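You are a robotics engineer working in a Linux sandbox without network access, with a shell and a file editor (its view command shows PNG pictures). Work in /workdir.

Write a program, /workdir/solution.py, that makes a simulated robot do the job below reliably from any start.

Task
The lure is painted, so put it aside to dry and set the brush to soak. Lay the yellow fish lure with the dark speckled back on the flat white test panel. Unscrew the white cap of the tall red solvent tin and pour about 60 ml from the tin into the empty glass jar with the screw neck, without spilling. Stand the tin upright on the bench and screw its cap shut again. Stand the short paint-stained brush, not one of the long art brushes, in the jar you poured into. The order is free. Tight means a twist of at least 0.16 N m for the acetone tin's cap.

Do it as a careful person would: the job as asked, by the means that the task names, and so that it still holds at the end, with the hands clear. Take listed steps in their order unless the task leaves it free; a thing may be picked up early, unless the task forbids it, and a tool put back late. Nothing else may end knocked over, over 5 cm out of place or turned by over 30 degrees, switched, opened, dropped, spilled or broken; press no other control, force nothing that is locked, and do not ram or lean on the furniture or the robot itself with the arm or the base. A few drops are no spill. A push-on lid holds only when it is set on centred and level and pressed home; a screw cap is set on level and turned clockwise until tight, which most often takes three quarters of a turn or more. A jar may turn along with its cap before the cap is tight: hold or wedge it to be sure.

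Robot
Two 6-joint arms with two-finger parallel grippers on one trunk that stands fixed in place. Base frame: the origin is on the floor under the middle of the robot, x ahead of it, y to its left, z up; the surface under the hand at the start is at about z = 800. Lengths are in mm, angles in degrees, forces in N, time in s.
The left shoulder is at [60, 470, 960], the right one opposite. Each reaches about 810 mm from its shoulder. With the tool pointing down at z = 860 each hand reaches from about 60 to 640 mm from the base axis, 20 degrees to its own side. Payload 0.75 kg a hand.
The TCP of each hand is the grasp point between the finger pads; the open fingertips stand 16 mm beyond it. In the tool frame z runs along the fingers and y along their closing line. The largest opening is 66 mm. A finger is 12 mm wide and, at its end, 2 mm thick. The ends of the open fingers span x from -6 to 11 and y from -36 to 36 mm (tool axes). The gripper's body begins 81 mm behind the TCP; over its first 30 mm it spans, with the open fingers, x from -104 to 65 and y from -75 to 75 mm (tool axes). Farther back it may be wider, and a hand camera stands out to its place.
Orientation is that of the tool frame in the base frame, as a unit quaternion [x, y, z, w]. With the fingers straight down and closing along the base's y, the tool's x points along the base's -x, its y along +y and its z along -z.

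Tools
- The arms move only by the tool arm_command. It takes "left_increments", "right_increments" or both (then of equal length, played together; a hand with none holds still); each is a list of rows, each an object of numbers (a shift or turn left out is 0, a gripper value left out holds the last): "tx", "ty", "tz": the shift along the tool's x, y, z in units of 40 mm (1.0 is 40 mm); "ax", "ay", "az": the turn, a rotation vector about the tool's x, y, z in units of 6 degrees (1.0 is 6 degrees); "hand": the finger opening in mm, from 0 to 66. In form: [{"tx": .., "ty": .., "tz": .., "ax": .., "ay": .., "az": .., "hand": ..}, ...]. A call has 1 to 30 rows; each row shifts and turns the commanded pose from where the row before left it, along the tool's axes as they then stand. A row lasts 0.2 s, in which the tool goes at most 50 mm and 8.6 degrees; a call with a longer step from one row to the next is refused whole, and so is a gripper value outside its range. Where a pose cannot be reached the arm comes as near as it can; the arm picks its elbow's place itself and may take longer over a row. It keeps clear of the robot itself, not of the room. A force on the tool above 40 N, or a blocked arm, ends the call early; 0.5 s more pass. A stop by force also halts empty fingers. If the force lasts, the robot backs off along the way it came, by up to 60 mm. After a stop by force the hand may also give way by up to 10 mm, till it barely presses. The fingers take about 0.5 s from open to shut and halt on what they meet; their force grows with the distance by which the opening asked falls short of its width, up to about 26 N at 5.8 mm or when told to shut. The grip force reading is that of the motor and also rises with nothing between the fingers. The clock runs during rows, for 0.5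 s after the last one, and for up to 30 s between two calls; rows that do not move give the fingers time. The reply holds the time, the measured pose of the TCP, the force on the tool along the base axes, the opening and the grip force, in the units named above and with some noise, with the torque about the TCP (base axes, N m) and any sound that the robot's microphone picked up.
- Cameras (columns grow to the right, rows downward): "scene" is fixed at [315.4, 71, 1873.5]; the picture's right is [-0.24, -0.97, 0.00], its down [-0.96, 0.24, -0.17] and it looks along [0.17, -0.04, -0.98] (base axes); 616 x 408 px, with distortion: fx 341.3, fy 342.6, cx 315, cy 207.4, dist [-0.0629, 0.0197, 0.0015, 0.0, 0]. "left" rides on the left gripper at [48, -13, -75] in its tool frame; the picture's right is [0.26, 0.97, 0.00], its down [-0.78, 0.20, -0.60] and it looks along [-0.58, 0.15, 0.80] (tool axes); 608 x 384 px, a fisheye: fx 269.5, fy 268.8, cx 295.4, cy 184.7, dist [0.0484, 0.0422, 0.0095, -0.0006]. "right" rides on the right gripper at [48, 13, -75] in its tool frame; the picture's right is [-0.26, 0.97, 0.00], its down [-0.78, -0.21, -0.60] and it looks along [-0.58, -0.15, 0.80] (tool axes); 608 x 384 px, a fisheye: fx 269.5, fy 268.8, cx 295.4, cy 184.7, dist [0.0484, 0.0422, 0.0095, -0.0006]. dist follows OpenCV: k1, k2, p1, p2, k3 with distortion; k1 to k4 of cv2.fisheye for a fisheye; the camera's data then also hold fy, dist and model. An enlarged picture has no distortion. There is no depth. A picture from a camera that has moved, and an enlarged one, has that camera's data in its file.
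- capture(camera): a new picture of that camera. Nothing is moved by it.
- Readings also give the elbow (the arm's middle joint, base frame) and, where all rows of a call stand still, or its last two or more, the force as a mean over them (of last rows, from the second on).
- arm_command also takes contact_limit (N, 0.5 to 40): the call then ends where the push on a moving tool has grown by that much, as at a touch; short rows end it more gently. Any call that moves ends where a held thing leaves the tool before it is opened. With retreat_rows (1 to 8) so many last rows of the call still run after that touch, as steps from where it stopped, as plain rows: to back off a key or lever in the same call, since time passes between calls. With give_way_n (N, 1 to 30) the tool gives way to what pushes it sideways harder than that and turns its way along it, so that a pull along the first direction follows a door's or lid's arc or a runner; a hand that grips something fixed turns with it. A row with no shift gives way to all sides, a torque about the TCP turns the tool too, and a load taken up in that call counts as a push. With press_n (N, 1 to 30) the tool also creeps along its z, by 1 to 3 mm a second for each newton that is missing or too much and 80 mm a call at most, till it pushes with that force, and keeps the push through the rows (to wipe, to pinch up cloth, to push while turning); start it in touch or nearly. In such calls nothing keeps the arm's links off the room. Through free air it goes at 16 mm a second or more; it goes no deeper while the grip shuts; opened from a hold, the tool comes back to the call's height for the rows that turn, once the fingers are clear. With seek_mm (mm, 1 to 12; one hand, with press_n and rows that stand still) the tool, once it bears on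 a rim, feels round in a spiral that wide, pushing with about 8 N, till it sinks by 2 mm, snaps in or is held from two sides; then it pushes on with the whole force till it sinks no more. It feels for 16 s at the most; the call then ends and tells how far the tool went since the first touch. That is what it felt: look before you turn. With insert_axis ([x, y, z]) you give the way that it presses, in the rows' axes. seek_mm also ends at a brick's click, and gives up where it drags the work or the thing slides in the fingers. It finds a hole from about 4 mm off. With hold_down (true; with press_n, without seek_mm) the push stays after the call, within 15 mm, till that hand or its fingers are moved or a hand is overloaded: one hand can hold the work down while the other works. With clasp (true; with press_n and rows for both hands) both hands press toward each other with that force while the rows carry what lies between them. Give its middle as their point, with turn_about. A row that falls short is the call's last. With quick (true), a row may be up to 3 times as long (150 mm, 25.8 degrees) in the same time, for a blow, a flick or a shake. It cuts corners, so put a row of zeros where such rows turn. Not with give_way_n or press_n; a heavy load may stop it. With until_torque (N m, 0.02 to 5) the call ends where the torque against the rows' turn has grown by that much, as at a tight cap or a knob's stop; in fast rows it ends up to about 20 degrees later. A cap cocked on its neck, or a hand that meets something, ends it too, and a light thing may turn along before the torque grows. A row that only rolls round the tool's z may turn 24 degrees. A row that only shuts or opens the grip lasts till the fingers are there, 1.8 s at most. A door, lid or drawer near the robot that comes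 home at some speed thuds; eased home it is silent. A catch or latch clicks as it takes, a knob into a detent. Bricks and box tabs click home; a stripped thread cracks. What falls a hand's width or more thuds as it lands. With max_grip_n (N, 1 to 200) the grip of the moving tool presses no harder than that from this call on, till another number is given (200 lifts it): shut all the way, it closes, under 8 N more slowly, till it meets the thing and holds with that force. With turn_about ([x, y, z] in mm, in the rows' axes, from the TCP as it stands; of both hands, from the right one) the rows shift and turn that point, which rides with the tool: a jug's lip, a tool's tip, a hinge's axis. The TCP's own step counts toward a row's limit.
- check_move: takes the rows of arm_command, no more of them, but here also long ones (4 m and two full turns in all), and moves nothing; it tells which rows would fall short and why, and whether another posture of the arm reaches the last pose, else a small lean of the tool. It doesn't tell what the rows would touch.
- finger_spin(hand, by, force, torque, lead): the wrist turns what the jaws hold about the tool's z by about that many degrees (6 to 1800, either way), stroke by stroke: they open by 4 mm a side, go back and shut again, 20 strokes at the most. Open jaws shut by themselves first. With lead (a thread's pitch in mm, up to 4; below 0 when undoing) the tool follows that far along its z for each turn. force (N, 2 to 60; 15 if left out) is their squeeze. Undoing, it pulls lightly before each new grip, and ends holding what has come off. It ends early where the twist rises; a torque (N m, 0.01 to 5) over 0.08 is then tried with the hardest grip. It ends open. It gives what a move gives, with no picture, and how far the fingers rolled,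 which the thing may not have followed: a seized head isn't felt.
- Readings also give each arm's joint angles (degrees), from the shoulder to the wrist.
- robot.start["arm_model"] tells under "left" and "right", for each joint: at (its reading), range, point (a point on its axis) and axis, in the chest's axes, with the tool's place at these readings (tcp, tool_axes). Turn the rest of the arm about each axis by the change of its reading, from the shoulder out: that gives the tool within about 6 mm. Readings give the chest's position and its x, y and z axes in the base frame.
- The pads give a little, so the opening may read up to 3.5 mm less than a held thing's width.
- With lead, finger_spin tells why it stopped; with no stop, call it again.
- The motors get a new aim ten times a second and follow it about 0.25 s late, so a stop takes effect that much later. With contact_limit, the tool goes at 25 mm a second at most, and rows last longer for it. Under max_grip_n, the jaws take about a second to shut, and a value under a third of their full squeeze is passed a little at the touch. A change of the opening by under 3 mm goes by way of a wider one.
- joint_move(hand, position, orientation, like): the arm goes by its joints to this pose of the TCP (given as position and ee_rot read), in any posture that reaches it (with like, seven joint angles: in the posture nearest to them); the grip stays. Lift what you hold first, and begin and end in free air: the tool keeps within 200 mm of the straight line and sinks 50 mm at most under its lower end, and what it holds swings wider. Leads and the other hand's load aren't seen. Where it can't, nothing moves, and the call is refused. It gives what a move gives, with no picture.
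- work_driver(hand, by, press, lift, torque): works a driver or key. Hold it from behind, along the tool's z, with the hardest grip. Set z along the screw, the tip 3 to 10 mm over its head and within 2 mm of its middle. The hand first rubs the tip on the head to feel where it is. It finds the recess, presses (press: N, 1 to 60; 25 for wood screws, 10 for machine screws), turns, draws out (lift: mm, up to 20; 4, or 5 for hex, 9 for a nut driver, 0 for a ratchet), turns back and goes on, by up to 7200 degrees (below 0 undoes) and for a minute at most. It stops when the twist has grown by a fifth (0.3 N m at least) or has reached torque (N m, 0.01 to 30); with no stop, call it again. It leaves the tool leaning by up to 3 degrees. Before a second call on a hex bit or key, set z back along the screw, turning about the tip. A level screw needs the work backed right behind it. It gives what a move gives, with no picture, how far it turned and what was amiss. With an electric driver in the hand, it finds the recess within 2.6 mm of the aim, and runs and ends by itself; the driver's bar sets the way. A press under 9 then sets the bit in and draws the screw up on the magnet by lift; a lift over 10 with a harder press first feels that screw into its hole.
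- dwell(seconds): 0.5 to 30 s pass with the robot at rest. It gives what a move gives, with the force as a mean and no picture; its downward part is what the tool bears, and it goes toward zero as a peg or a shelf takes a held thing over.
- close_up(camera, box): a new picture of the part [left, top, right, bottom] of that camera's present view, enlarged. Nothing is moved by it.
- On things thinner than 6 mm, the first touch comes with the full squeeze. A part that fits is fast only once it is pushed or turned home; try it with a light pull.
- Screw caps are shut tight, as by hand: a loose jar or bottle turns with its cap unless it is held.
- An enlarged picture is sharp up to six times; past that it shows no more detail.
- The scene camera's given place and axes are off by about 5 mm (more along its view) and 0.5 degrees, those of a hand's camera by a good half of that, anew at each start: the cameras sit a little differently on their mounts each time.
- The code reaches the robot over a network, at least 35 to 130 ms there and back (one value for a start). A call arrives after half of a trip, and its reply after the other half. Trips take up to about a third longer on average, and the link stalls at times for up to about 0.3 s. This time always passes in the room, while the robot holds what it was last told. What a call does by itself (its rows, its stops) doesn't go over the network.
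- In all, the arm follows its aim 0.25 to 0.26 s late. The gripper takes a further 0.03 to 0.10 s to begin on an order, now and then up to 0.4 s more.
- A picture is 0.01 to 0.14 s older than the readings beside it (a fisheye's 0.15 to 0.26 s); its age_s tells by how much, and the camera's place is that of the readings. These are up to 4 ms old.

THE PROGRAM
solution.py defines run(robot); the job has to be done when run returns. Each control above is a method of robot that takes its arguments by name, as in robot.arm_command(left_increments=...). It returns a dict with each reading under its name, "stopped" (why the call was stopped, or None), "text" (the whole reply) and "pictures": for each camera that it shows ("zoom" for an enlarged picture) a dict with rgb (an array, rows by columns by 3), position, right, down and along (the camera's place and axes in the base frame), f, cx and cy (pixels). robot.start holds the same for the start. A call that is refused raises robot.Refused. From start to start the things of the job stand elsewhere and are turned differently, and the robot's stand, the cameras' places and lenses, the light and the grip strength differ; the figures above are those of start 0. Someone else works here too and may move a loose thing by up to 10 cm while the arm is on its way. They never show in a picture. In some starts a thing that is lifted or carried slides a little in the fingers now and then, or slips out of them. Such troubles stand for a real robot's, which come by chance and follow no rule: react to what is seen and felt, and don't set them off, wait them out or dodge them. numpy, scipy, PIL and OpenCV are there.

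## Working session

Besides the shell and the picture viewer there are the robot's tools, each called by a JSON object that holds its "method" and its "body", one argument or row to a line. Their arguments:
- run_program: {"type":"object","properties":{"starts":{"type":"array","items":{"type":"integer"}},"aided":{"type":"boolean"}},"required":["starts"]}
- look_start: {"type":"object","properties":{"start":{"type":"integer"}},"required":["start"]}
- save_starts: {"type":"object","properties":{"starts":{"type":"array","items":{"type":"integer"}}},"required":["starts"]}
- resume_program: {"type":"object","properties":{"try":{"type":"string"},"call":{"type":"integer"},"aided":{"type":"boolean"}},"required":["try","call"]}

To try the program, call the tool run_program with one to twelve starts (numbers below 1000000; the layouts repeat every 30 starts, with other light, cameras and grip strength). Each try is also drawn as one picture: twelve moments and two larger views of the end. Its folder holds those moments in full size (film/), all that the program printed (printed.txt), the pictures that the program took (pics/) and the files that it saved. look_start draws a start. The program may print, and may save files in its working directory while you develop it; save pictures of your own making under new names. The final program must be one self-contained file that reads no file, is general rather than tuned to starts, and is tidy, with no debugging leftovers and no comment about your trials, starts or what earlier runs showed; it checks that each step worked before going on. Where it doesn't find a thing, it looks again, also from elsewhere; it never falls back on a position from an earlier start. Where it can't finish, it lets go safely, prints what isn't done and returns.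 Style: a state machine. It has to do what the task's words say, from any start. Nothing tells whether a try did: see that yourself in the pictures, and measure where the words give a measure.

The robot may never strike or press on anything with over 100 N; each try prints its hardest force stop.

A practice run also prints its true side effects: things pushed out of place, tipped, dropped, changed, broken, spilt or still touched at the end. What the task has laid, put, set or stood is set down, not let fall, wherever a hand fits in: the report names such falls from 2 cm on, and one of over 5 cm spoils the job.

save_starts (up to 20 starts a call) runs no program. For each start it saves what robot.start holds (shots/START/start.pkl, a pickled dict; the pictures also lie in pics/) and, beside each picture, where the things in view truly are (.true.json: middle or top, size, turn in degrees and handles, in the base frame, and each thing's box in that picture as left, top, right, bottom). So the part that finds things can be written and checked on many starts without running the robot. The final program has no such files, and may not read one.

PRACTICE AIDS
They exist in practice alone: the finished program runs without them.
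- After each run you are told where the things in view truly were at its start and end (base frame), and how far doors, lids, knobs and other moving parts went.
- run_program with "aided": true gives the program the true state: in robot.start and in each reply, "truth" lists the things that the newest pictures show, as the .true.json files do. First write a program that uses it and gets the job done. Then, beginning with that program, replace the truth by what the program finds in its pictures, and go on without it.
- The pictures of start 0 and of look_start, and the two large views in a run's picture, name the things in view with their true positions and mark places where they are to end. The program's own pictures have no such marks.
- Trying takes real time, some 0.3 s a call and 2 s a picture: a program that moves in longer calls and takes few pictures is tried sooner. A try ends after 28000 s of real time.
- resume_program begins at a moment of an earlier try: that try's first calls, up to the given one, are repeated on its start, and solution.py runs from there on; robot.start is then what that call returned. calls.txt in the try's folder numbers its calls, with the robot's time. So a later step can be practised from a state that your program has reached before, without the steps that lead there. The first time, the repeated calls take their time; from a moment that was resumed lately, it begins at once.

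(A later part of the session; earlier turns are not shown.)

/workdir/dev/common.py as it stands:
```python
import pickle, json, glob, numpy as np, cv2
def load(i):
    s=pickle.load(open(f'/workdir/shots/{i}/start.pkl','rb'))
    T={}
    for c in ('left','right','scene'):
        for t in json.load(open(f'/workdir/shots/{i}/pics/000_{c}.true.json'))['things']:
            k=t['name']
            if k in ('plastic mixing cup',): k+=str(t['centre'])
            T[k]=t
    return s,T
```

View /workdir/view/sc0.png

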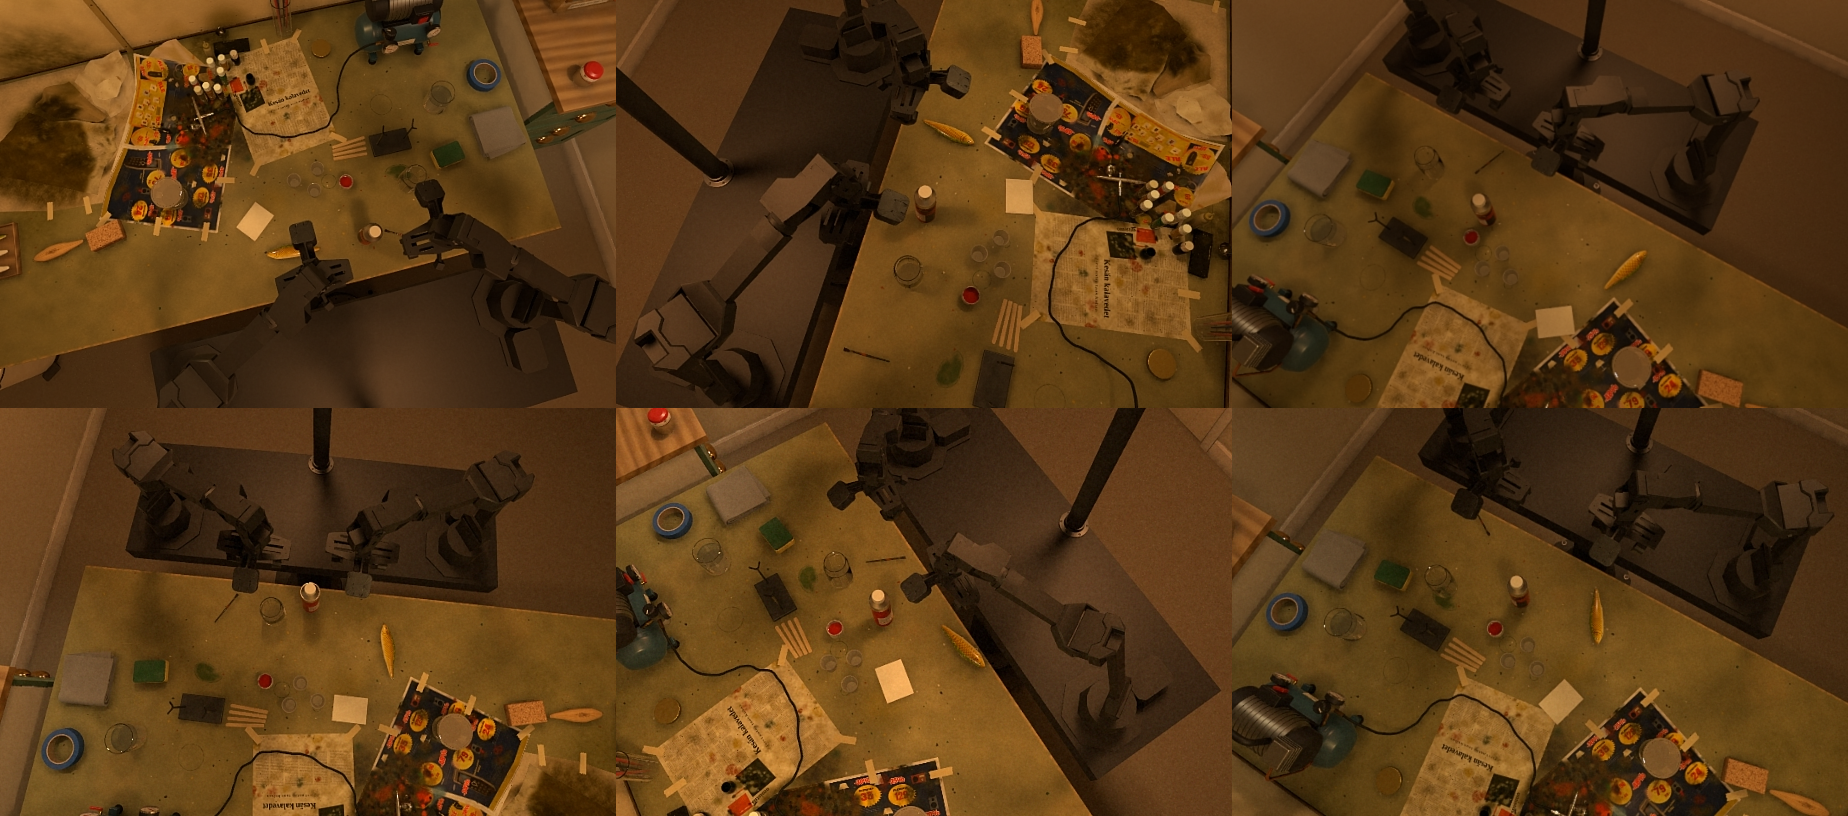

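```bash
cd /workdir; python3 - <<'E'
import sys; sys.path.insert(0,'dev')
from common import *
ims=[]
for i in (1,2,3):
    s,T=load(i)
    ims.append(np.vstack([s['pictures']['left']['rgb'],s['pictures']['right']['rgb']]))
cv2.imwrite('view/h.png',np.hstack(ims)[...,::-1])
seen={}
for i in range(40):
    s,T=load(i)
    b=np.array(T['painting bench top']['top'])
    for k,t in T.items():
        if t['name'] in ('plastic mixing cup','clean stirring stick','china pot of red paint',"rinsing tub's lid",'airbrush stand'):
            seen.setdefault((t['name'],tuple(np.round(np.array(t['centre'])-b+[695,250,800])),tuple(t['size'])),[]).append(i)
for k,v in seen.items(): print(k,len(v))
E
```

```text
('plastic mixing cup', (np.float64(535.0), np.float64(15.0), np.float64(821.0)), (44.0, 42.0, 42.0)) 40
('china pot of red paint', (np.float64(540.0), np.float64(-90.0), np.float64(815.0)), (44.0, 44.0, 30.0)) 39
('plastic mixing cup', (np.float64(580.0), np.float64(70.0), np.float64(821.0)), (44.0, 42.0, 42.0)) 36
('plastic mixing cup', (np.float64(600.0), np.float64(-10.0), np.float64(821.0)), (44.0, 42.0, 42.0)) 29
('clean stirring stick', (np.float64(625.0), np.float64(-130.0), np.float64(801.0)), (114.0, 10.0, 2.0)) 5
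("rinsing tub's lid", (np.float64(623.0), np.float64(451.0), np.float64(887.0)), (96.0, 96.0, 3.0)) 1
('clean stirring stick', (np.float64(641.0), np.float64(-132.0), np.float64(801.0)), (114.0, 10.0, 2.0)) 3
('airbrush stand', (np.float64(640.0), np.float64(-270.0), np.float64(867.0)), (130.0, 75.0, 133.0)) 1
```

View /workdir/view/h.png

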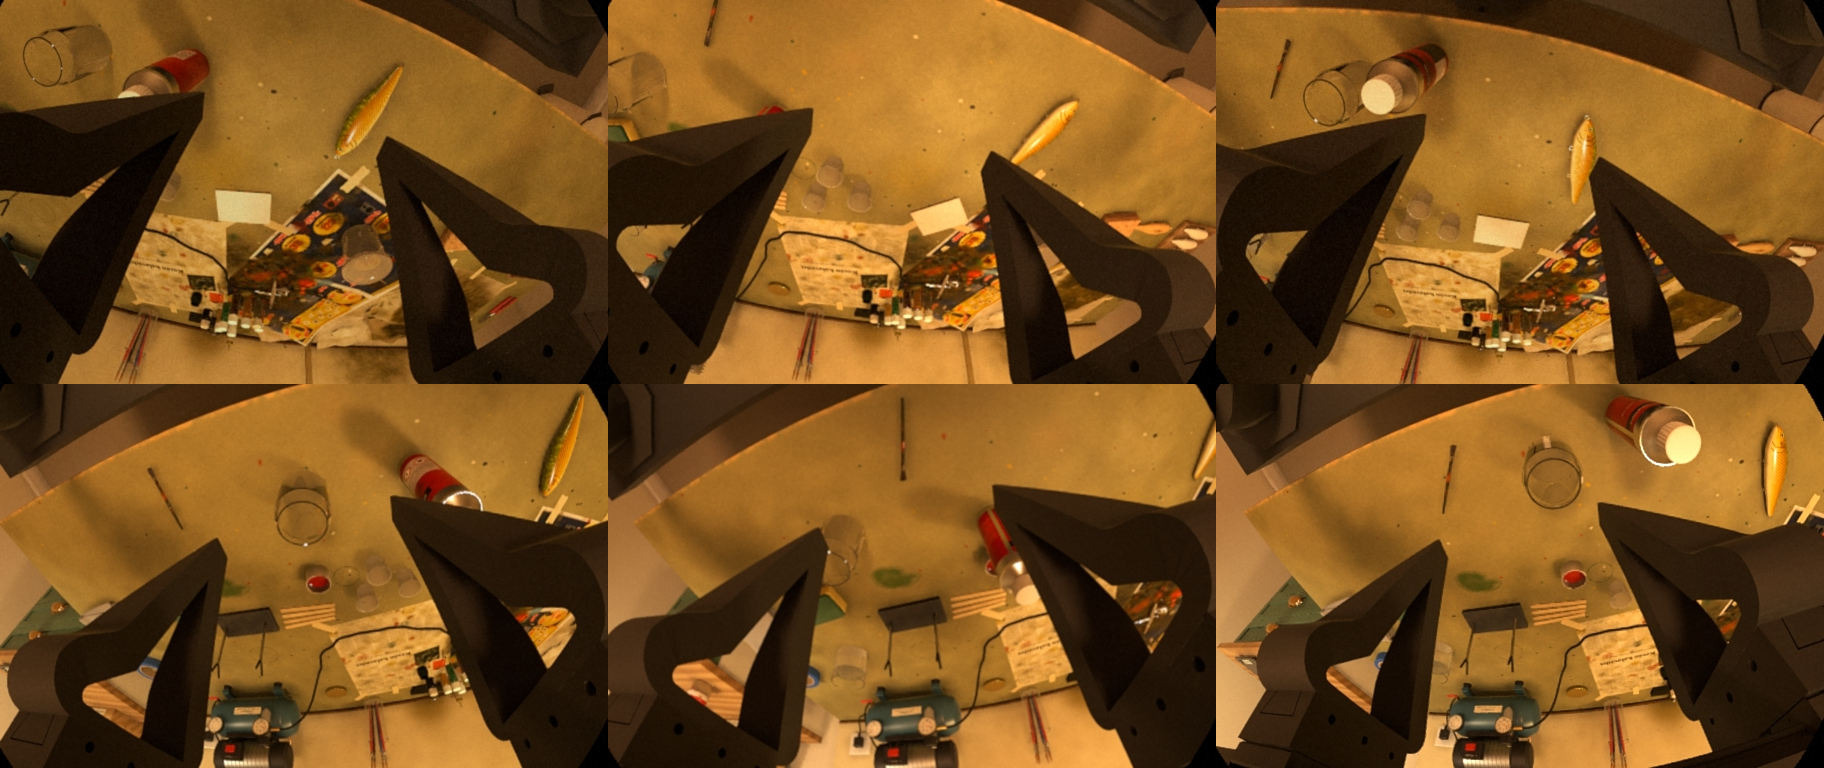

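```bash
cd /workdir; cat > solution.py <<'E'
import numpy as np, time, pickle, os
from scipy.spatial.transform import Rotation as Rot
def proj(c,P):
    d=np.asarray(P,float)-c['position']; x,y,z=d@c['right'],d@c['down'],d@c['along']
    x/=z;y/=z;r2=x*x+y*y;k=c['dist'];s=1+k[0]*r2+k[1]*r2*r2
    return c['cx']+c['f']*x*s,c['cy']+c['fy']*y*s
def run(robot):
    s=robot.start
    print(os.getcwd(), s.keys()); print(s.get('truth'))
    def show(n,r,t0):
        print(n,'wall %.2f'%(time.time()-t0),'t',r.get('t'),r.get('left_position'),r.get('left_ee_rot'),r.get('left_contact_force'),r.get('stopped'),list(r.get('pictures',{})))
    for i in range(3):
        t0=time.time(); r=robot.arm_command(left_increments=[{'tx':0}]); show('zero',r,t0)
    print(r['text']); print(r.keys())
    for i in range(2):
        t0=time.time(); r=robot.arm_command(left_increments=[{'ty':1}]*3); show('y',r,t0)
    for i in range(2):
        t0=time.time(); r=robot.arm_command(left_increments=[{'ty':-1}]*3); show('-y',r,t0)
    for i in range(6):
        t0=time.time(); r=robot.arm_command(left_increments=[{'tz':0.05}]); show('z2',r,t0)
    for i in range(6):
        t0=time.time(); r=robot.arm_command(left_increments=[{'tz':-0.05}]); show('-z2',r,t0)
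    t0=time.time(); r=robot.check_move(left_increments=[{'tx':-20}]); print(r); 
    t0=time.time(); r=robot.check_move(left_increments=[{'tx':0}]); print(r); 
    t0=time.time(); r=robot.joint_move(hand='left',position=[250,520,1110],orientation=[0,1,0,0]); show('jm',r,t0); print(r['text'])
    t0=time.time(); r=robot.joint_move(hand='right',position=[250,-520,1110],orientation=[0,1,0,0]); show('jm',r,t0)
    t0=time.time(); r=robot.capture(camera='scene'); show('cap',r,t0); print(r['text']); print(r.keys())
    c=r['pictures']['scene']
    tr=r['truth']; tr=tr['things'] if isinstance(tr,dict) else tr
    for t in tr:
        if t['name'] in ('yellow zander lure','white test panel','acetone tin','waste paint jar','stained paint brush'):
            u,v=proj(c,t['centre'])
            t0=time.time(); z=robot.close_up(camera='scene',box=[int(u-51),int(v-34),int(u+51),int(v+34)]); show('zoom',z,t0)
            print({a:(b if a!='rgb' else b.shape) for a,b in z['pictures']['zoom'].items()})
    print(z['text'])
    z=robot.close_up(camera='scene',box=[200,100,450,350]);print({a:(b if a!='rgb' else b.shape) for a,b in z['pictures']['zoom'].items()})
    z=robot.close_up(camera='left',box=[150,50,450,250]);print({a:(b if a!='rgb' else b.shape) for a,b in z['pictures']['zoom'].items()})
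E
```

```text
(no output)
```

{"method": "run_program", "body": {
  "starts": [1],
  "aided": true
}}

```text
start 1: the program ran to its end; ended at 22 s after 31 calls; force stops 0; side effects: none; picture: runs/003_start1/film.png
truly, at the start (base frame, mm): yellow zander lure middle [372.0, 299.0, 810.0], turned 167.0 degrees; white test panel middle [609.0, 158.0, 802.0], turned -79.0 degrees; acetone tin middle [375.0, 40.0, 886.0], turned -15.0 degrees; waste paint jar middle [377.0, -128.0, 850.0], turned -20.0 degrees; painting bench top top [695.0, 200.0, 800.0], turned -90.0 degrees; stained paint brush middle [329.0, -343.0, 803.0], turned -179.0 degrees; acetone tin's cap middle [375.0, 40.0, 965.0], turned -15.0 degrees; plastic mixing cup middle [535.0, -35.0, 821.0], turned -90.0 degrees; china pot of red paint middle [540.0, -140.0, 815.0], turned -90.0 degrees; plastic mixing cup middle [580.0, 20.0, 821.0], turned -90.0 degrees; plastic mixing cup middle [600.0, -60.0, 821.0], turned -90.0 degrees; rinsing tub's lid middle [623.0, 401.0, 887.0], turned -90.0 degrees
truly, at the end (base frame, mm): yellow zander lure middle [372.0, 299.0, 810.0], turned 167.0 degrees; white test panel middle [609.0, 158.0, 802.0], turned -79.0 degrees; acetone tin middle [375.0, 40.0, 886.0], turned -15.0 degrees; waste paint jar middle [377.0, -128.0, 850.0], turned -20.0 degrees; painting bench top top [695.0, 200.0, 800.0], turned -90.0 degrees; stained paint brush middle [329.0, -343.0, 803.0], turned -179.0 degrees; sponge middle [550.0, -490.0, 816.0]; sanding block middle [555.0, 640.0, 815.0], turned -78.0 degrees; rinsing tub's lid middle [623.0, 401.0, 887.0], turned -90.0 degrees
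rce: 0.0
right_joint angles: [60.2, 15.5, 0.0, 60.7, 0.1, 104.5, 60.1]
right_elbow: [128.1, -350.8, 1233.0]
chest position: [-0.2, -0.1, 959.9]
chest axes: [[1.0, 0.0, 0.0], [0.0, 1.0, 0.0], [0.0, 0.0, 1.0]]
jm wall 2.98 t 21.1 [252.1, 520.4, 1105.8] [-0.001, 1.0, -0.003, -0.01] [9.7, 2.0, 6.8] None []
cap wall 1.22 t None None None None None ['scene']
taken
dict_keys(['stopped', 'text', 'taken', 'truth', 'pictures'])
zoom wall 1.01 t None None None None None ['zoom']
{'position': array([ 474.1, -285.7, 1841.5]), 'right': array([0.9652, 0.2615, 0.    ]), 'down': array([ 0.2478, -0.9148, -0.3191]), 'along': array([-0.0834,  0.308 , -0.9477]), 'f': 2421.2, 'cx': 199.3, 'cy': 688.2, 'age_s': 0.063, 'rgb': (411, 616, 3)}
zoom wall 1.12 t None None None None None ['zoom']
{'position': array([ 474.1, -285.7, 1841.5]), 'right': array([0.9652, 0.2615, 0.    ]), 'down': array([ 0.2478, -0.9148, -0.3191]), 'along': array([-0.0834,  0.308 , -0.9477]), 'f': 2411.1, 'cx': -226.7, 'cy': 298.0, 'age_s': 0.087, 'rgb': (411, 616, 3)}
zoom wall 0.86 t None None None None None ['zoom']
{'position': array([ 474.1, -285.7, 1841.5]), 'right': array([0.9652, 0.2615, 0.    ]), 'down': array([ 0.2478, -0.9148, -0.3191]), 'along': array([-0.0834,  0.308 , -0.9477]), 'f': 2435.5, 'cx': 338.3, 'cy': 249.8, 'age_s': 0.11, 'rgb': (411, 616, 3)}
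zoom wall 0.85 t None None None None None ['zoom']
{'position': array([ 474.1, -285.7, 1841.5]), 'right': array([0.9652, 0.2615, 0.    ]), 'down': array([ 0.2478, -0.9148, -0.3191]), 'along': array([-0.0834,  0.308 , -0.9477]), 'f': 2431.4, 'cx': 440.8, 'cy': -153.1, 'age_s': 0.067, 'rgb': (411, 616, 3)}
zoom wall 0.79 t None None None None None ['zoom']
{'position': array([ 474.1, -285.7, 1841.5]), 'right': array([0.9652, 0.2615, 0.    ]), 'down': array([ 0.2478, -0.9148, -0.3191]), 'along': array([-0.0834,  0.308 , -0.9477]), 'f': 2376.4, 'cx': 689.2, 'cy': -638.2, 'age_s': 0.091, 'rgb': (411, 616, 3)}
5.88 times; it has an f, cx and cy of its own
{'position': array([ 474.1, -285.7, 1841.5]), 'right': array([0.9652, 0.2615, 0.    ]), 'down': array([ 0.2478, -0.9148, -0.3191]), 'along': array([-0.0834,  0.308 , -0.9477]), 'f': 658.3, 'cx': 291.2, 'cy': 176.5, 'age_s': 0.105, 'rgb': (411, 616, 3)}
{'position': array([ 205.8,  507.7, 1180.7]), 'right': array([-0.2567,  0.9664, -0.0034]), 'down': array([0.7867, 0.211 , 0.5803]), 'along': array([ 0.5616,  0.1464, -0.8145]), 'f': 464.8, 'cx': 292.8, 'cy': 378.2, 'age_s': 0.23, 'rgb': (608, 608, 3)}
```

```bash
cd /workdir; ls runs runs/003_start1 runs/003_start1/pics | head -60; cut -c1-420 runs/003_start1/printed.txt; head -5 runs/003_start1/calls.txt
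```

```text
runs:
003_start1

runs/003_start1:
calls.txt
film
film.png
pics
printed.txt
solution.py

runs/003_start1/pics:
000_left.json
000_left.png
000_right.json
000_right.png
000_scene.json
000_scene.png
027_scene.json
027_scene.png
028_zoom.json
028_zoom.png
029_zoom.json
029_zoom.png
030_zoom.json
030_zoom.png
031_zoom.json
031_zoom.png
032_zoom.json
032_zoom.png
033_zoom.json
033_zoom.png
034_zoom.json
034_zoom.png
/workdir/runs/003_start1 dict_keys(['stopped', 'text', 't', 'left_position', 'left_ee_rot', 'left_contact_force', 'left_moment', 'left_grip_width', 'left_finger_force', 'left_joint angles', 'left_elbow', 'right_position', 'right_ee_rot', 'right_contact_force', 'right_moment', 'right_grip_width', 'right_finger_force', 'right_joint angles', 'right_elbow', 'chest position', 'chest axes', 'truth', 'pictures', 'arm_model'
[{'name': 'yellow zander lure', 'centre': [372.0, 299.0, 810.0], 'size': [176.0, 46.0, 21.0], 'yaw': 167.0, 'tilt': 2, 'foot_top_z': [796.0, 823.0]}, {'name': 'white test panel', 'centre': [609.0, 158.0, 802.0], 'size': [101.0, 76.0, 4.0], 'yaw': -79.0, 'tilt': 0, 'foot_top_z': [800.0, 804.0]}, {'name': 'acetone tin', 'centre': [375.0, 40.0, 886.0], 'size': [52.0, 52.0, 172.0], 'yaw': -15.0, 'tilt': 0, 'foot_top_z': 
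zero wall 1.36 t 0.8 [313.5, 165.8, 1106.9] [0.001, 1.0, 0.003, -0.003] [0.0, 0.7, 0.7] None []
zero wall 1.02 t 1.6 [313.5, 165.8, 1106.9] [0.001, 1.0, 0.003, -0.003] [-0.9, -0.4, 0.2] None []
zero wall 0.80 t 2.4 [313.5, 165.8, 1106.9] [0.001, 1.0, 0.003, -0.003] [-0.6, -0.7, 0.0] None []
t: 2.4
left_position: [313.5, 165.8, 1106.9]
left_ee_rot: [0.001, 1.0, 0.003, -0.003]
left_contact_force: [-0.6, -0.7, 0.0]
left_mean force: [-0.42, -0.05, 0.01]
left_moment: [-0.01, 0.04, -0.02]
left_grip_width: 66.0
left_finger_force: 0.0
left_joint angles: [50.2, 8.7, 0.0, 70.0, 0.1, 101.9, 50.1]
left_elbow: [127.0, 389.9, 1248.1]
right_position: [272.0, -99.8, 1106.1]
right_ee_rot: [-0.001, 1.0, -0.004, -0.003]
right_contact_force: [3.8, 7.8, 6.1]
right_mean force: [4.49, 7.71, 6.97]
right_moment: [-0.32, 0.15, 0.0]
right_grip_width: 66.0
right_finger_force: 0.0
right_joint angles: [60.2, 15.5, 0.0, 60.4, 0.1, 104.6, 60.1]
right_elbow: [129.1, -351.1, 1233.0]
left joints allow a turn about the tool's z of: [220.0, -120.0]
chest position: [-0.2, -0.1, 959.9]
chest axes: [[1.0, 0.0, 0.0], [0.0, 1.0, 0.0], [0.0, 0.0, 1.0]]
dict_keys(['stopped', 'text', 't', 'left_position', 'left_ee_rot', 'left_contact_force', 'left_mean force', 'left_moment', 'left_grip_width', 'left_finger_force', 'left_joint angles', 'left_elbow', 'right_position', 'right_ee_rot', 'right_contact_force', 'right_mean force', 'right_moment', 'right_grip_width', 'right_finger_force', 'right_joint angles', 'right_elbow', "left joints allow a turn about the tool's z of", 
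y wall 2.08 t 3.6 [315.8, 282.7, 1103.2] [0.001, 1.0, 0.007, -0.01] [11.3, -8.6, 7.0] None []
y wall 1.49 t 4.8 [316.7, 403.0, 1105.9] [0.001, 1.0, 0.0, -0.007] [12.4, -3.7, 6.1] None []
-y wall 1.45 t 6.0 [312.6, 291.1, 1109.5] [0.0, 1.0, 0.0, -0.004] [-9.4, 7.2, -8.4] None []
-y wall 2.01 t 7.2 [310.7, 171.0, 1109.7] [0.001, 1.0, 0.0, -0.002] [-10.2, 12.3, -10.4] None []
z2 wall 0.76 t 7.9 [310.7, 168.9, 1108.7] [0.001, 1.0, 0.001, -0.003] [-7.6, 9.0, -5.5] None []
z2 wall 0.74 t 8.7 [311.4, 168.4, 1108.6] [0.001, 1.0, 0.0, -0.002] [-3.5, 4.6, 1.0] None []
z2 wall 0.74 t 9.5 [311.9, 167.5, 1107.0] [0.001, 1.0, -0.002, 0.0] [2.7, -1.4, 6.6] None []
z2 wall 0.72 t 10.3 [312.6, 167.0, 1105.4] [0.001, 1.0, -0.003, 0.001] [1.7, -1.4, 7.2] None []
z2 wall 1.25 t 11.1 [312.4, 166.9, 1102.0] [0.001, 1.0, -0.001, -0.001] [2.0, -3.1, 7.4] None []
z2 wall 1.40 t 11.8 [312.5, 166.8, 1099.7] [0.001, 1.0, -0.001, -0.001] [2.2, -2.8, 7.9] None []
-z2 wall 0.96 t 12.6 [312.5, 166.8, 1099.5] [0.001, 1.0, 0.0, -0.001] [-4.2, 5.2, -1.2] None []
-z2 wall 0.93 t 13.4 [312.0, 167.2, 1099.9] [0.001, 1.0, 0.001, -0.003] [-9.8, 10.9, -10.1] None []
-z2 wall 0.96 t 14.2 [311.8, 167.1, 1102.4] [0.001, 1.0, 0.001, -0.002] [-10.0, 11.6, -10.6] None []
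-z2 wall 1.37 t 15.0 [311.8, 167.4, 1104.8] [0.001, 1.0, 0.0, -0.002] [-10.1, 13.3, -10.9] None []
-z2 wall 1.38 t 15.8 [311.8, 167.6, 1107.2] [0.001, 1.0, 0.001, -0.002] [-10.1, 13.0, -10.8] None []
-z2 wall 1.00 t 16.6 [311.8, 167.5, 1110.0] [0.001, 1.0, 0.0, -0.002] [-9.8, 12.3, -10.5] None []
{'stopped': None, 'text': 'left hand would fall short: row 1 (row 1: joint 5 at its end (1 is at the shoulder); short by 665.0 mm and 0.0 degrees; no clear posture reaches the last pose from here)', 'left hand would fall short': 'row 1 (row 1: joint 5 at its end (1 is at the shoulder); short by 665.0 mm and 0.0 degrees; no clear posture reaches the last pose from here)', 'truth': [{'name': 'yellow zander lure', 'cent
{'stopped': None, 'text': 'every row is in reach', 'every row is in reach': '', 'truth': [{'name': 'yellow zander lure', 'centre': [372.0, 299.0, 810.0], 'size': [176.0, 46.0, 21.0], 'yaw': 167.0, 'tilt': 2, 'foot_top_z': [796.0, 823.0]}, {'name': 'white test panel', 'centre': [609.0, 158.0, 802.0], 'size': [101.0, 76.0, 4.0], 'yaw': -79.0, 'tilt': 0, 'foot_top_z': [800.0, 804.0]}, {'name': 'acetone tin', 'centre': [
jm wall 3.14 t 18.8 [252.6, 520.0, 1106.3] [0.0, 1.0, -0.003, -0.009] [10.1, 1.9, 8.4] None []
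t: 18.8
left_position: [252.6, 520.0, 1106.3]
left_ee_rot: [0.0, 1.0, -0.003, -0.009]
left_contact_force: [10.1, 1.9, 8.4]
left_moment: [-0.13, 0.31, 0.05]
left_grip_width: 66.0
left_finger_force: 0.1
left_joint angles: [-14.7, -28.7, 0.0, 108.3, 0.2, 101.6, -14.7]
left_elbow: [-29.1, 447.0, 1252.0]
right_position: [271.9, -100.0, 1105.3]
right_ee_rot: [-0.001, 1.0, -0.004, -0.004]
right_contact_force: [0.9, 1.6, 1.0]
right_moment: [-0.14, 0.05, -0.01]
right_grip_width: 66.0
right_finger_force: 0.0
right_joint angles: [60.2, 15.5, 0.0, 60.7, 0.1, 104.5, 60.1]
right_elbow: [128.1, -350.8, 1233.0]
chest position: [-0.2, -0.1, 959.9]
chest axes: [[1.0, 0.0, 0.0], [0.0, 1.0, 0.0], [0.0, 0.0, 1.0]]
jm wall 2.98 t 21.1 [252.1, 520.4, 1105.8] [-0.001, 1.0, -0.003, -0.01] [9.7, 2.0, 6.8] None []
cap wall 1.22 t None None None None None ['scene']
taken
dict_keys(['stopped', 'text', 'taken', 'truth', 'pictures'])
zoom wall 1.01 t None None None None None ['zoom']
{'position': array([ 474.1, -285.7, 1841.5]), 'right': array([0.9652, 0.2615, 0.    ]), 'down': array([ 0.2478, -0.9148, -0.3191]), 'along': array([-0.0834,  0.308 , -0.9477]), 'f': 2421.2, 'cx': 199.3, 'cy': 688.2, 'age_s': 0.063, 'rgb': (411, 616, 3)}
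zoom wall 1.12 t None None None None None ['zoom']
{'position': array([ 474.1, -285.7, 1841.5]), 'right': array([0.9652, 0.2615, 0.    ]), 'down': array([ 0.2478, -0.9148, -0.3191]), 'along': array([-0.0834,  0.308 , -0.9477]), 'f': 2411.1, 'cx': -226.7, 'cy': 298.0, 'age_s': 0.087, 'rgb': (411, 616, 3)}
zoom wall 0.86 t None None None None None ['zoom']
{'position': array([ 474.1, -285.7, 1841.5]), 'right': array([0.9652, 0.2615, 0.    ]), 'down': array([ 0.2478, -0.9148, -0.3191]), 'along': array([-0.0834,  0.308 , -0.9477]), 'f': 2435.5, 'cx': 338.3, 'cy': 249.8, 'age_s': 0.11, 'rgb': (411, 616, 3)}
zoom wall 0.85 t None None None None None ['zoom']
{'position': array([ 474.1, -285.7, 1841.5]), 'right': array([0.9652, 0.2615, 0.    ]), 'down': array([ 0.2478, -0.9148, -0.3191]), 'along': array([-0.0834,  0.308 , -0.9477]), 'f': 2431.4, 'cx': 440.8, 'cy': -153.1, 'age_s': 0.067, 'rgb': (411, 616, 3)}
zoom wall 0.79 t None None None None None ['zoom']
{'position': array([ 474.1, -285.7, 1841.5]), 'right': array([0.9652, 0.2615, 0.    ]), 'down': array([ 0.2478, -0.9148, -0.3191]), 'along': array([-0.0834,  0.308 , -0.9477]), 'f': 2376.4, 'cx': 689.2, 'cy': -638.2, 'age_s': 0.091, 'rgb': (411, 616, 3)}
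5.88 times; it has an f, cx and cy of its own
{'position': array([ 474.1, -285.7, 1841.5]), 'right': array([0.9652, 0.2615, 0.    ]), 'down': array([ 0.2478, -0.9148, -0.3191]), 'along': array([-0.0834,  0.308 , -0.9477]), 'f': 658.3, 'cx': 291.2, 'cy': 176.5, 'age_s': 0.105, 'rgb': (411, 616, 3)}
{'position': array([ 205.8,  507.7, 1180.7]), 'right': array([-0.2567,  0.9664, -0.0034]), 'down': array([0.7867, 0.211 , 0.5803]), 'along': array([ 0.5616,  0.1464, -0.8145]), 'f': 464.8, 'cx': 292.8, 'cy': 378.2, 'age_s': 0.23, 'rgb': (608, 608, 3)}
1 0.8 s arm_command
2 1.6 s arm_command
3 2.4 s arm_command
4 3.6 s arm_command
5 4.8 s arm_command
```

View /workdir/runs/003_start1/film.png

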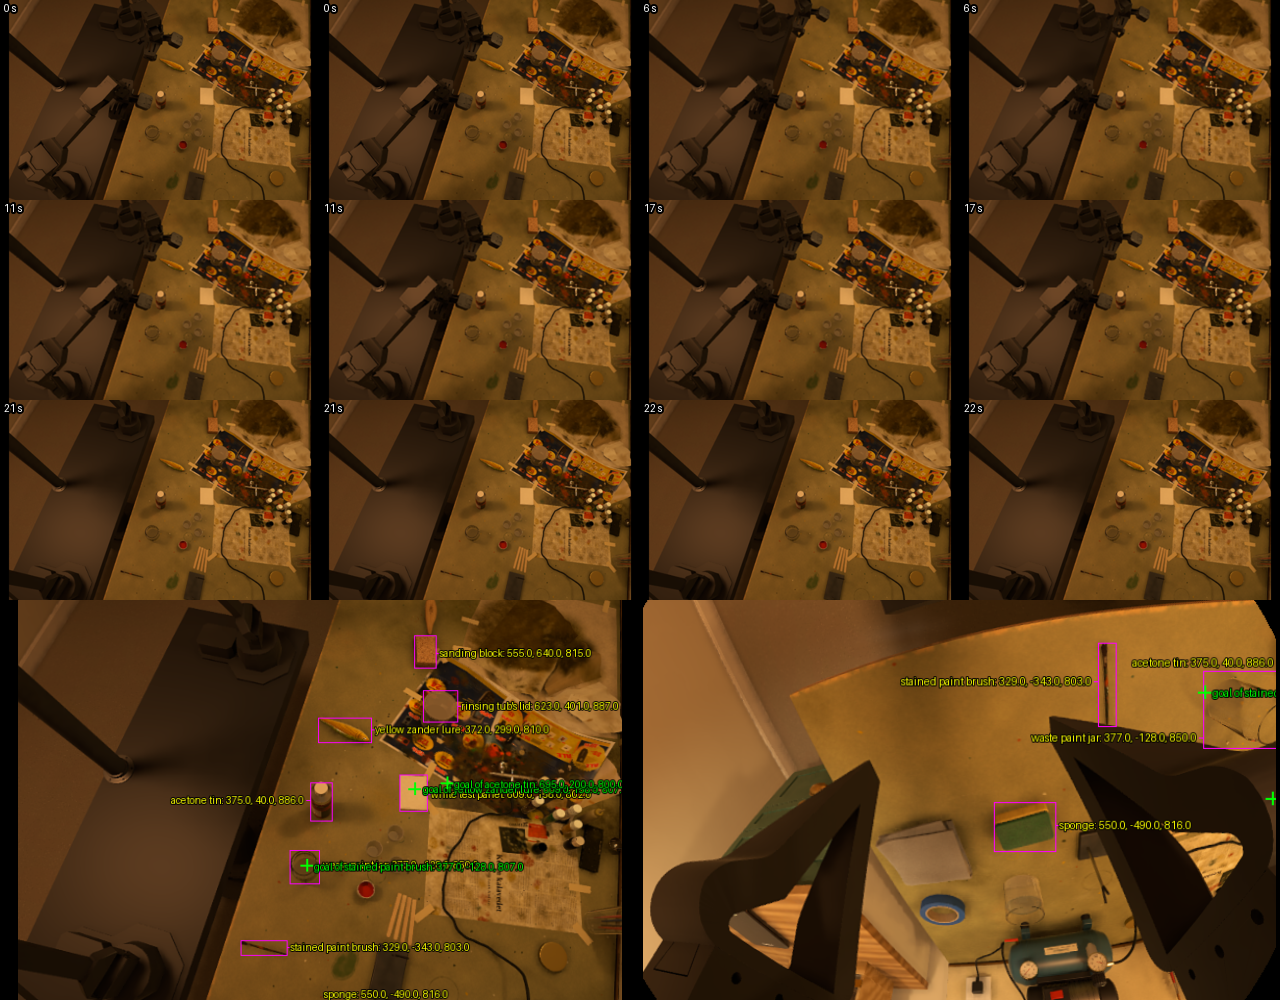

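```bash
cd /workdir; cat > dev/mont.py <<'E'
import sys,cv2,numpy as np,glob
def mont(files,out,cols=3,w=616,h=411,label=True):
    ims=[]
    for f in files:
        im=cv2.imread(f) if isinstance(f,str) else f
        s=min(w/im.shape[1],h/im.shape[0]); im=cv2.resize(im,None,fx=s,fy=s,interpolation=cv2.INTER_AREA if s<1 else cv2.INTER_CUBIC)
        c=np.zeros((h,w,3),np.uint8); c[:im.shape[0],:im.shape[1]]=im[:h,:w]
        if label and isinstance(f,str): cv2.putText(c,'/'.join(f.split('/')[-3:])[-36:].replace('pics/',''),(3,12),0,0.4,(255,255,255),1)
        ims.append(c)
    while len(ims)%cols: ims.append(np.zeros((h,w,3),np.uint8))
    cv2.imwrite(out,np.vstack([np.hstack(ims[i:i+cols]) for i in range(0,len(ims),cols)]))
if __name__=='__main__':
    cols,w,h=map(int,sys.argv[1:4]); mont(sys.argv[4:],'/workdir/view/m.png',cols,w,h)
E
python3 dev/mont.py 3 616 411 runs/003_start1/pics/0{28,29,30,31,32,33}_zoom.png
```

```text
(no output)
```

View /workdir/view/m.png

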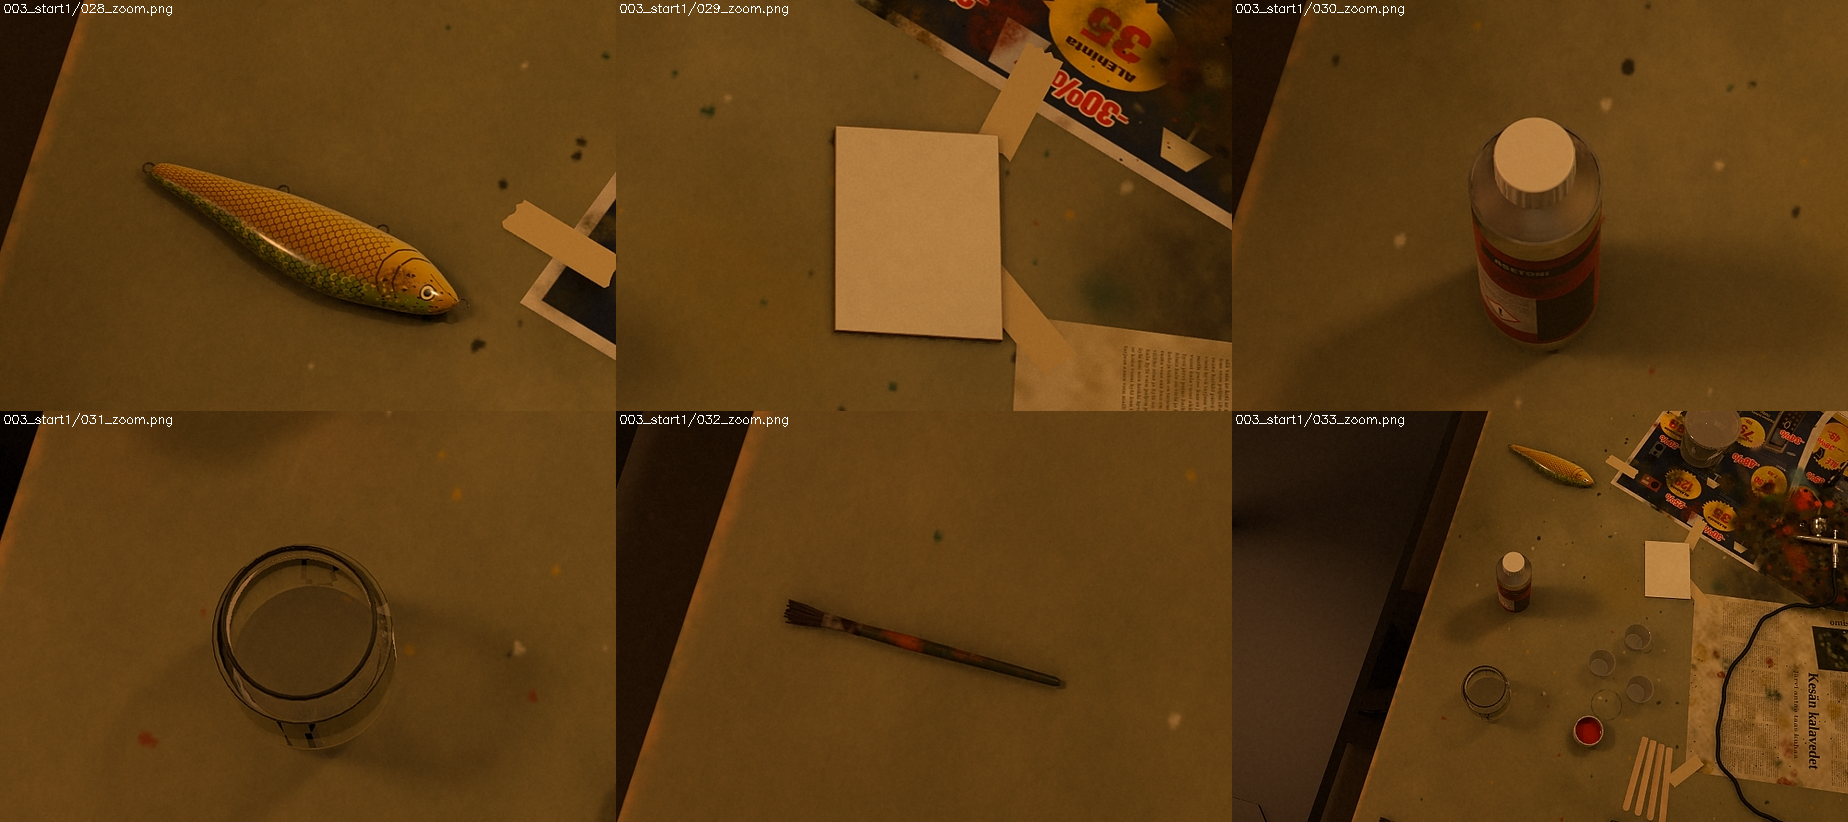

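```bash
cd /workdir; cat > dev/base.py <<'E'
import numpy as np, cv2, pickle, time
from scipy.spatial.transform import Rotation as Rot
BENCH=800.0
def rot(v): return cv2.Rodrigues(np.radians(np.asarray(v,float)))[0]
def rotvec(R): return np.degrees(Rot.from_matrix(R).as_rotvec())
def pose(p,R=None):
    T=np.eye(4); T[:3,3]=p
    if R is not None: T[:3,:3]=R
    return T
def inv(T): return pose(-T[:3,:3].T@T[:3,3],T[:3,:3].T)
def unit(v): return np.asarray(v,float)/np.linalg.norm(v,axis=-1,keepdims=True)
LEVEL=np.array([[0,0,1.],[0,1,0],[-1,0,0]])
def aim(yaw,pitch,roll=0): return rot([0,0,yaw])@rot([0,pitch,0])@rot([roll,0,0])@LEVEL
class Chain:
    def __init__(s,side):
        s.S=np.array([60,470. if side=='left' else -470,960]); s.sg=-1 if side=='left' else 1
        s.a,s.b,s.c,s.off=305.9,300.0,199.7,11.23
    def fk(s,q):
        q1,q2,q3,q4,q5,q6=q; g=s.sg
        R=rot([0,0,g*q1]); e=s.S+R@rot([0,q2+s.off,0])@[0,0,s.a]
        R=R@rot([0,q2+q3,0]); w=e+R[:,0]*s.b
        R=R@rot([g*q4,0,0])@rot([0,q5,0])@rot([g*q6,0,0])@LEVEL
        return pose(w+R[:,2]*s.c,R)
    def ik(s,T):
        w=T[:3,3]-T[:3,2]*s.c-s.S; d=np.linalg.norm(w); g=s.sg
        if d>=s.a+s.b: return []
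        yaw=np.degrees(np.arctan2(w[1],w[0])); el=np.degrees(np.arcsin(w[2]/d))
        A=np.degrees(np.arccos((s.a**2+d*d-s.b**2)/(2*s.a*d))); B=np.degrees(np.arccos((s.b**2+d*d-s.a**2)/(2*s.b*d)))
        q2=90-el-A-s.off; dip=B-el
        M=(rot([0,0,yaw])@rot([0,dip,0])).T@T[:3,:3]@LEVEL.T
        out=[]
        for k in (1,-1):
            q5=k*np.degrees(np.arccos(np.clip(M[0,0],-1,1))); q4=np.degrees(np.arctan2(k*M[1,0],-k*M[2,0])); q6=np.degrees(np.arctan2(k*M[0,1],k*M[0,2]))
            out.append(np.array([g*yaw,q2,dip+90-q2,g*q4,q5,g*q6]))
        return out
def _fk(s,q):
        q1,q2,q3,q4,q5,q6=q; g=s.sg
        R=rot([0,0,g*q1]); e=s.S+R@rot([0,q2+s.off,0])@[0,0,s.a]
        R=R@rot([0,q2+q3-90,0]); w=e+R[:,0]*s.b
        R=R@rot([g*q4,0,0])@rot([0,q5,0])@rot([g*q6,0,0])@LEVEL
        return pose(w+R[:,2]*s.c,R)
Chain.fk=_fk
def q6(r,side): return np.delete(np.array(r[side+'_joint angles'],float),2)
def rpose(r,side): return pose(r[side+'_position'],Rot.from_quat(r[side+'_ee_rot']).as_matrix())
class View:
    def __init__(s,p):
        s.rgb=p.get('rgb'); s.T=pose(p['position'],Rot.from_matrix(np.column_stack([p['right'],p['down'],p['along']])).as_matrix())
        s.f=np.array([p['f'],p.get('fy',p['f'])]); s.c=np.array([p['cx'],p['cy']]); s.k=np.array(p.get('dist',[0]*5),float); s.fish=p.get('model')=='fisheye'
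    def pix(s,d):
        d=np.asarray(d,float); k=s.k
        if s.fish:
            r=np.hypot(d[...,0],d[...,1])+1e-9; t=np.arctan2(r,d[...,2]); t2=t*t
            xy=d[...,:2]*(t*(1+t2*(k[0]+t2*(k[1]+t2*(k[2]+t2*k[3]))))/r)[...,None]
        else:
            x,y=d[...,0]/d[...,2],d[...,1]/d[...,2]; r2=x*x+y*y; g=1+r2*(k[0]+r2*(k[1]+r2*k[4]))
            xy=np.stack([x*g+2*k[2]*x*y+k[3]*(r2+2*x*x),y*g+k[2]*(r2+2*y*y)+2*k[3]*x*y],-1)
        return xy*s.f+s.c
    def project(s,P,T=None):
        T=s.T if T is None else T
        return s.pix((np.asarray(P,float)-T[:3,3])@T[:3,:3])
    def local(s,uv):
        uv=np.asarray(uv,float); n=((uv-s.c)/s.f).reshape(-1,1,2)
        xy=cv2.fisheye.undistortPoints(n,np.eye(3),s.k[:4]) if s.fish else cv2.undistortPoints(n,np.eye(3),s.k)
        xy=xy.reshape(uv.shape); return unit(np.concatenate([xy,np.ones(uv.shape[:-1]+(1,))],-1))
    def rays(s,uv): return s.local(uv)@s.T[:3,:3].T
    def onplane(s,uv,z):
        d=s.rays(uv); return s.T[:3,3]+d*((z-s.T[2,3])/d[...,2])[...,None]
class Log:
    """Records every call and reply."""
    def __init__(s,robot):
        s.r=robot; s.start=robot.start; s.Refused=robot.Refused; s.f=open('log.pkl','wb'); s.last=robot.start; s.note=None; s.n=0
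        pickle.dump(('start',{},robot.start,None),s.f)
    def __getattr__(s,n):
        def call(**k):
            r=getattr(s.r,n)(**k); s.n+=1
            if 't' in r: s.last=r
            pickle.dump((n,k,r,s.note),s.f); s.f.flush(); s.note=None
            return r
        return call
def readlog(d):
    f=open(d+'/log.pkl','rb'); L=[]
    while True:
        try: L.append(pickle.load(f))
        except EOFError: return L
def between(A,B,u): return pose(A[:3,3]+(B[:3,3]-A[:3,3])*u,A[:3,:3]@rot(rotvec(A[:3,:3].T@B[:3,:3])*u))
class Arm:
    def __init__(s,robot,side):
        s.robot,s.side,s.ch=robot,side,Chain(side); s.cmd=rpose(robot.start,side)
    @property
    def q(s): return q6(s.robot.last,s.side)
    @property
    def T(s): return rpose(s.robot.last,s.side)
    def get(s,k): return s.robot.last.get(s.side+'_'+k)
    def jump(s,T,q=None):
        if q is None: q=min(s.ch.ik(T),key=lambda q:abs(q[3]))
        s.robot.note={'side':s.side,'cmd':T}
        r=s.robot.joint_move(hand=s.side,position=T[:3,3].tolist(),orientation=Rot.from_matrix(T[:3,:3]).as_quat().tolist(),like=np.insert(q,2,0).tolist())
        s.cmd=T.copy()
        if r['stopped']: print('STOP',r['stopped'])
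        return r
    def rows(s,Ts,step=40,turn=8):
        rows=[];A=s.cmd
        for B in Ts:
            n=max(1,int(np.ceil(max(np.linalg.norm(B[:3,3]-A[:3,3])/step,np.linalg.norm(rotvec(A[:3,:3].T@B[:3,:3]))/turn))))
            P=A
            for i in range(n):
                Q=between(A,B,(i+1)/n); D=inv(P)@Q; P=Q
                rows.append(dict(zip(('tx','ty','tz','ax','ay','az'),map(float,np.r_[D[:3,3]/40,rotvec(D[:3,:3])/6]))))
            A=B
        return rows
    def move(s,*Ts,step=40,turn=8,hand=None,**k):
        rows=s.rows(Ts,step,turn)
        if hand is not None: rows[0]['hand']=hand
        for i in range(0,len(rows),30):
            if i+30>=len(rows): s.robot.note={'side':s.side,'cmd':Ts[-1]}
            r=s.robot.arm_command(**{s.side+'_increments':rows[i:i+30]},**k)
            if r['stopped']:
                print('STOP',r['stopped']); s.cmd=s.T; return r
        s.cmd=Ts[-1].copy(); return r
    def grip(s,w,n=1,**k):
        s.robot.note={'side':s.side,'cmd':s.cmd}
        return s.robot.arm_command(**{s.side+'_increments':[{'hand':w}]+[{'tx':0}]*n},**k)
def zoom_on(robot,cam,v,P,margin=4):
    uv=v.project(P); lo=uv.min(0)-margin; hi=uv.max(0)+margin; h,w=v.rgb.shape[:2]
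    box=[int(max(0,lo[0])),int(max(0,lo[1])),int(min(w,hi[0])),int(min(h,hi[1]))]
    if box[2]-box[0]<8 or box[3]-box[1]<8: return None
    return View(robot.close_up(camera=cam,box=box)['pictures']['zoom'])
E
python3 - <<'E'
import sys; sys.path.insert(0,'dev')
from common import *; from base import *
for i in range(4):
    s,T=load(i)
    for side in ('left','right'):
        c=Chain(side); q=q6(s,side); D=inv(c.fk(q))@rpose(s,side)
        print(side,D[:3,3].round(2),rotvec(D[:3,:3]).round(2),(c.ik(c.fk(q))[0]-q).round(2), (inv(rpose(s,side))@View(s['pictures'][side]).T)[:3].round(3).ravel())
E
cat > solution.py <<'E'
import sys; sys.path.insert(0,'/workdir/dev')
from base import *
def run(robot):
    robot=Log(robot); L,R=Arm(robot,'left'),Arm(robot,'right'); t0=time.time()
    pl,pr=pose([230,560,1110],aim(0,90)),pose([230,-560,1110],aim(0,90))
    L.jump(pl); R.jump(pr)
    v=View(robot.capture(camera='scene')['pictures']['scene'])
    for x in (380,640):
        for y in (-380,-125,125,380):
            P=np.array([[x+a,y+b,800] for a in (-130,130) for b in (-130,130)])
            zoom_on(robot,'scene',v,P,0)
    for A,g,park in ((L,1,pl),(R,-1,pr)):
        for x,y,z,dy,pitch,roll in [(400,250,1030,0,90,0),(400,250,1030,0,90,90),(400,250,1030,0,90,165),(400,250,1030,0,90,0),(400,250,1030,0,90,-90),(400,0,1030,0,90,0),(280,150,1030,0,90,0),(560,250,1030,0,90,0),(380,420,1030,0,90,0),(400,100,1030,0,60,0),(400,100,1030,0,60,170),(400,50,1080,0,25,170),(400,50,1080,0,25,90),(400,50,1080,0,25,-90),(400,100,1060,35,50,100),(400,100,1060,-35,50,-100),(400,250,1030,0,90,0)]:
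            y*=g; yaw=np.degrees(np.arctan2(y-470*g,x-60))+dy
            try: A.jump(pose([x,y,z],aim(yaw,pitch,roll)))
            except Exception as e: print('refused',x,y,z,pitch,roll,e); continue
            robot.capture(camera=A.side)
        A.jump(park)
    print('wall',time.time()-t0)
E
```

```text
left [-0.13 -0.01  0.01] [ 0.08 -0.01 -0.03] [ 0.  0. -0.  0.  0.  0.] [ 2.5700e-01 -7.7400e-01 -5.7800e-01  4.8092e+01  9.6700e-01  2.0500e-01
  1.5400e-01 -1.2260e+01 -1.0000e-03 -5.9900e-01  8.0100e-01 -7.3844e+01]
right [-0.16  0.43  0.17] [-0.06  0.03 -0.03] [ 0. -0.  0.  0. -0.  0.] [-2.5600e-01 -7.7400e-01 -5.7900e-01  4.9029e+01  9.6700e-01 -2.0600e-01
 -1.5300e-01  1.2891e+01 -1.0000e-03 -5.9900e-01  8.0100e-01 -7.5712e+01]
left [-0.26  0.27 -0.22] [ 0.13 -0.18 -0.01] [ 0.  0. -0. -0.  0.  0.] [ 2.5600e-01 -7.7600e-01 -5.7600e-01  4.7814e+01  9.6700e-01  2.0500e-01
  1.5400e-01 -1.3753e+01 -1.0000e-03 -5.9600e-01  8.0300e-01 -7.3598e+01]
right [-0.43 -0.03  0.11] [0.01 0.03 0.01] [ 0.  0. -0.  0.  0.  0.] [ -0.257  -0.774  -0.578  47.48    0.966  -0.206  -0.154  12.936   0.
  -0.598   0.801 -75.755]
left [-0.09  0.01  0.13] [-0.04  0.01 -0.1 ] [ 0. -0.  0. -0. -0.  0.] [  0.256  -0.776  -0.576  49.089   0.967   0.205   0.153 -13.063  -0.
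  -0.596   0.803 -73.544]
right [ 0.08  0.1  -0.34] [-0.08 -0.13  0.02] [ 0. -0.  0.  0. -0.  0.] [-2.5700e-01 -7.7700e-01 -5.7500e-01  4.7532e+01  9.6600e-01 -2.0600e-01
 -1.5300e-01  1.1833e+01  1.0000e-03 -5.9500e-01  8.0400e-01 -7.6038e+01]
left [0.24 0.06 0.03] [0.06 0.04 0.  ] [ 0. -0.  0. -0. -0.  0.] [ 2.5600e-01 -7.7600e-01 -5.7700e-01  4.8645e+01  9.6700e-01  2.0400e-01
  1.5400e-01 -1.2506e+01 -1.0000e-03 -5.9700e-01  8.0200e-01 -7.4112e+01]
right [-0.17 -0.07  0.25] [-0.01 -0.04  0.03] [ 0.  0. -0.  0.  0.  0.] [-2.5500e-01 -7.7700e-01 -5.7600e-01  4.8555e+01  9.6700e-01 -2.0400e-01
 -1.5300e-01  1.2594e+01  1.0000e-03 -5.9600e-01  8.0300e-01 -7.5713e+01]
```

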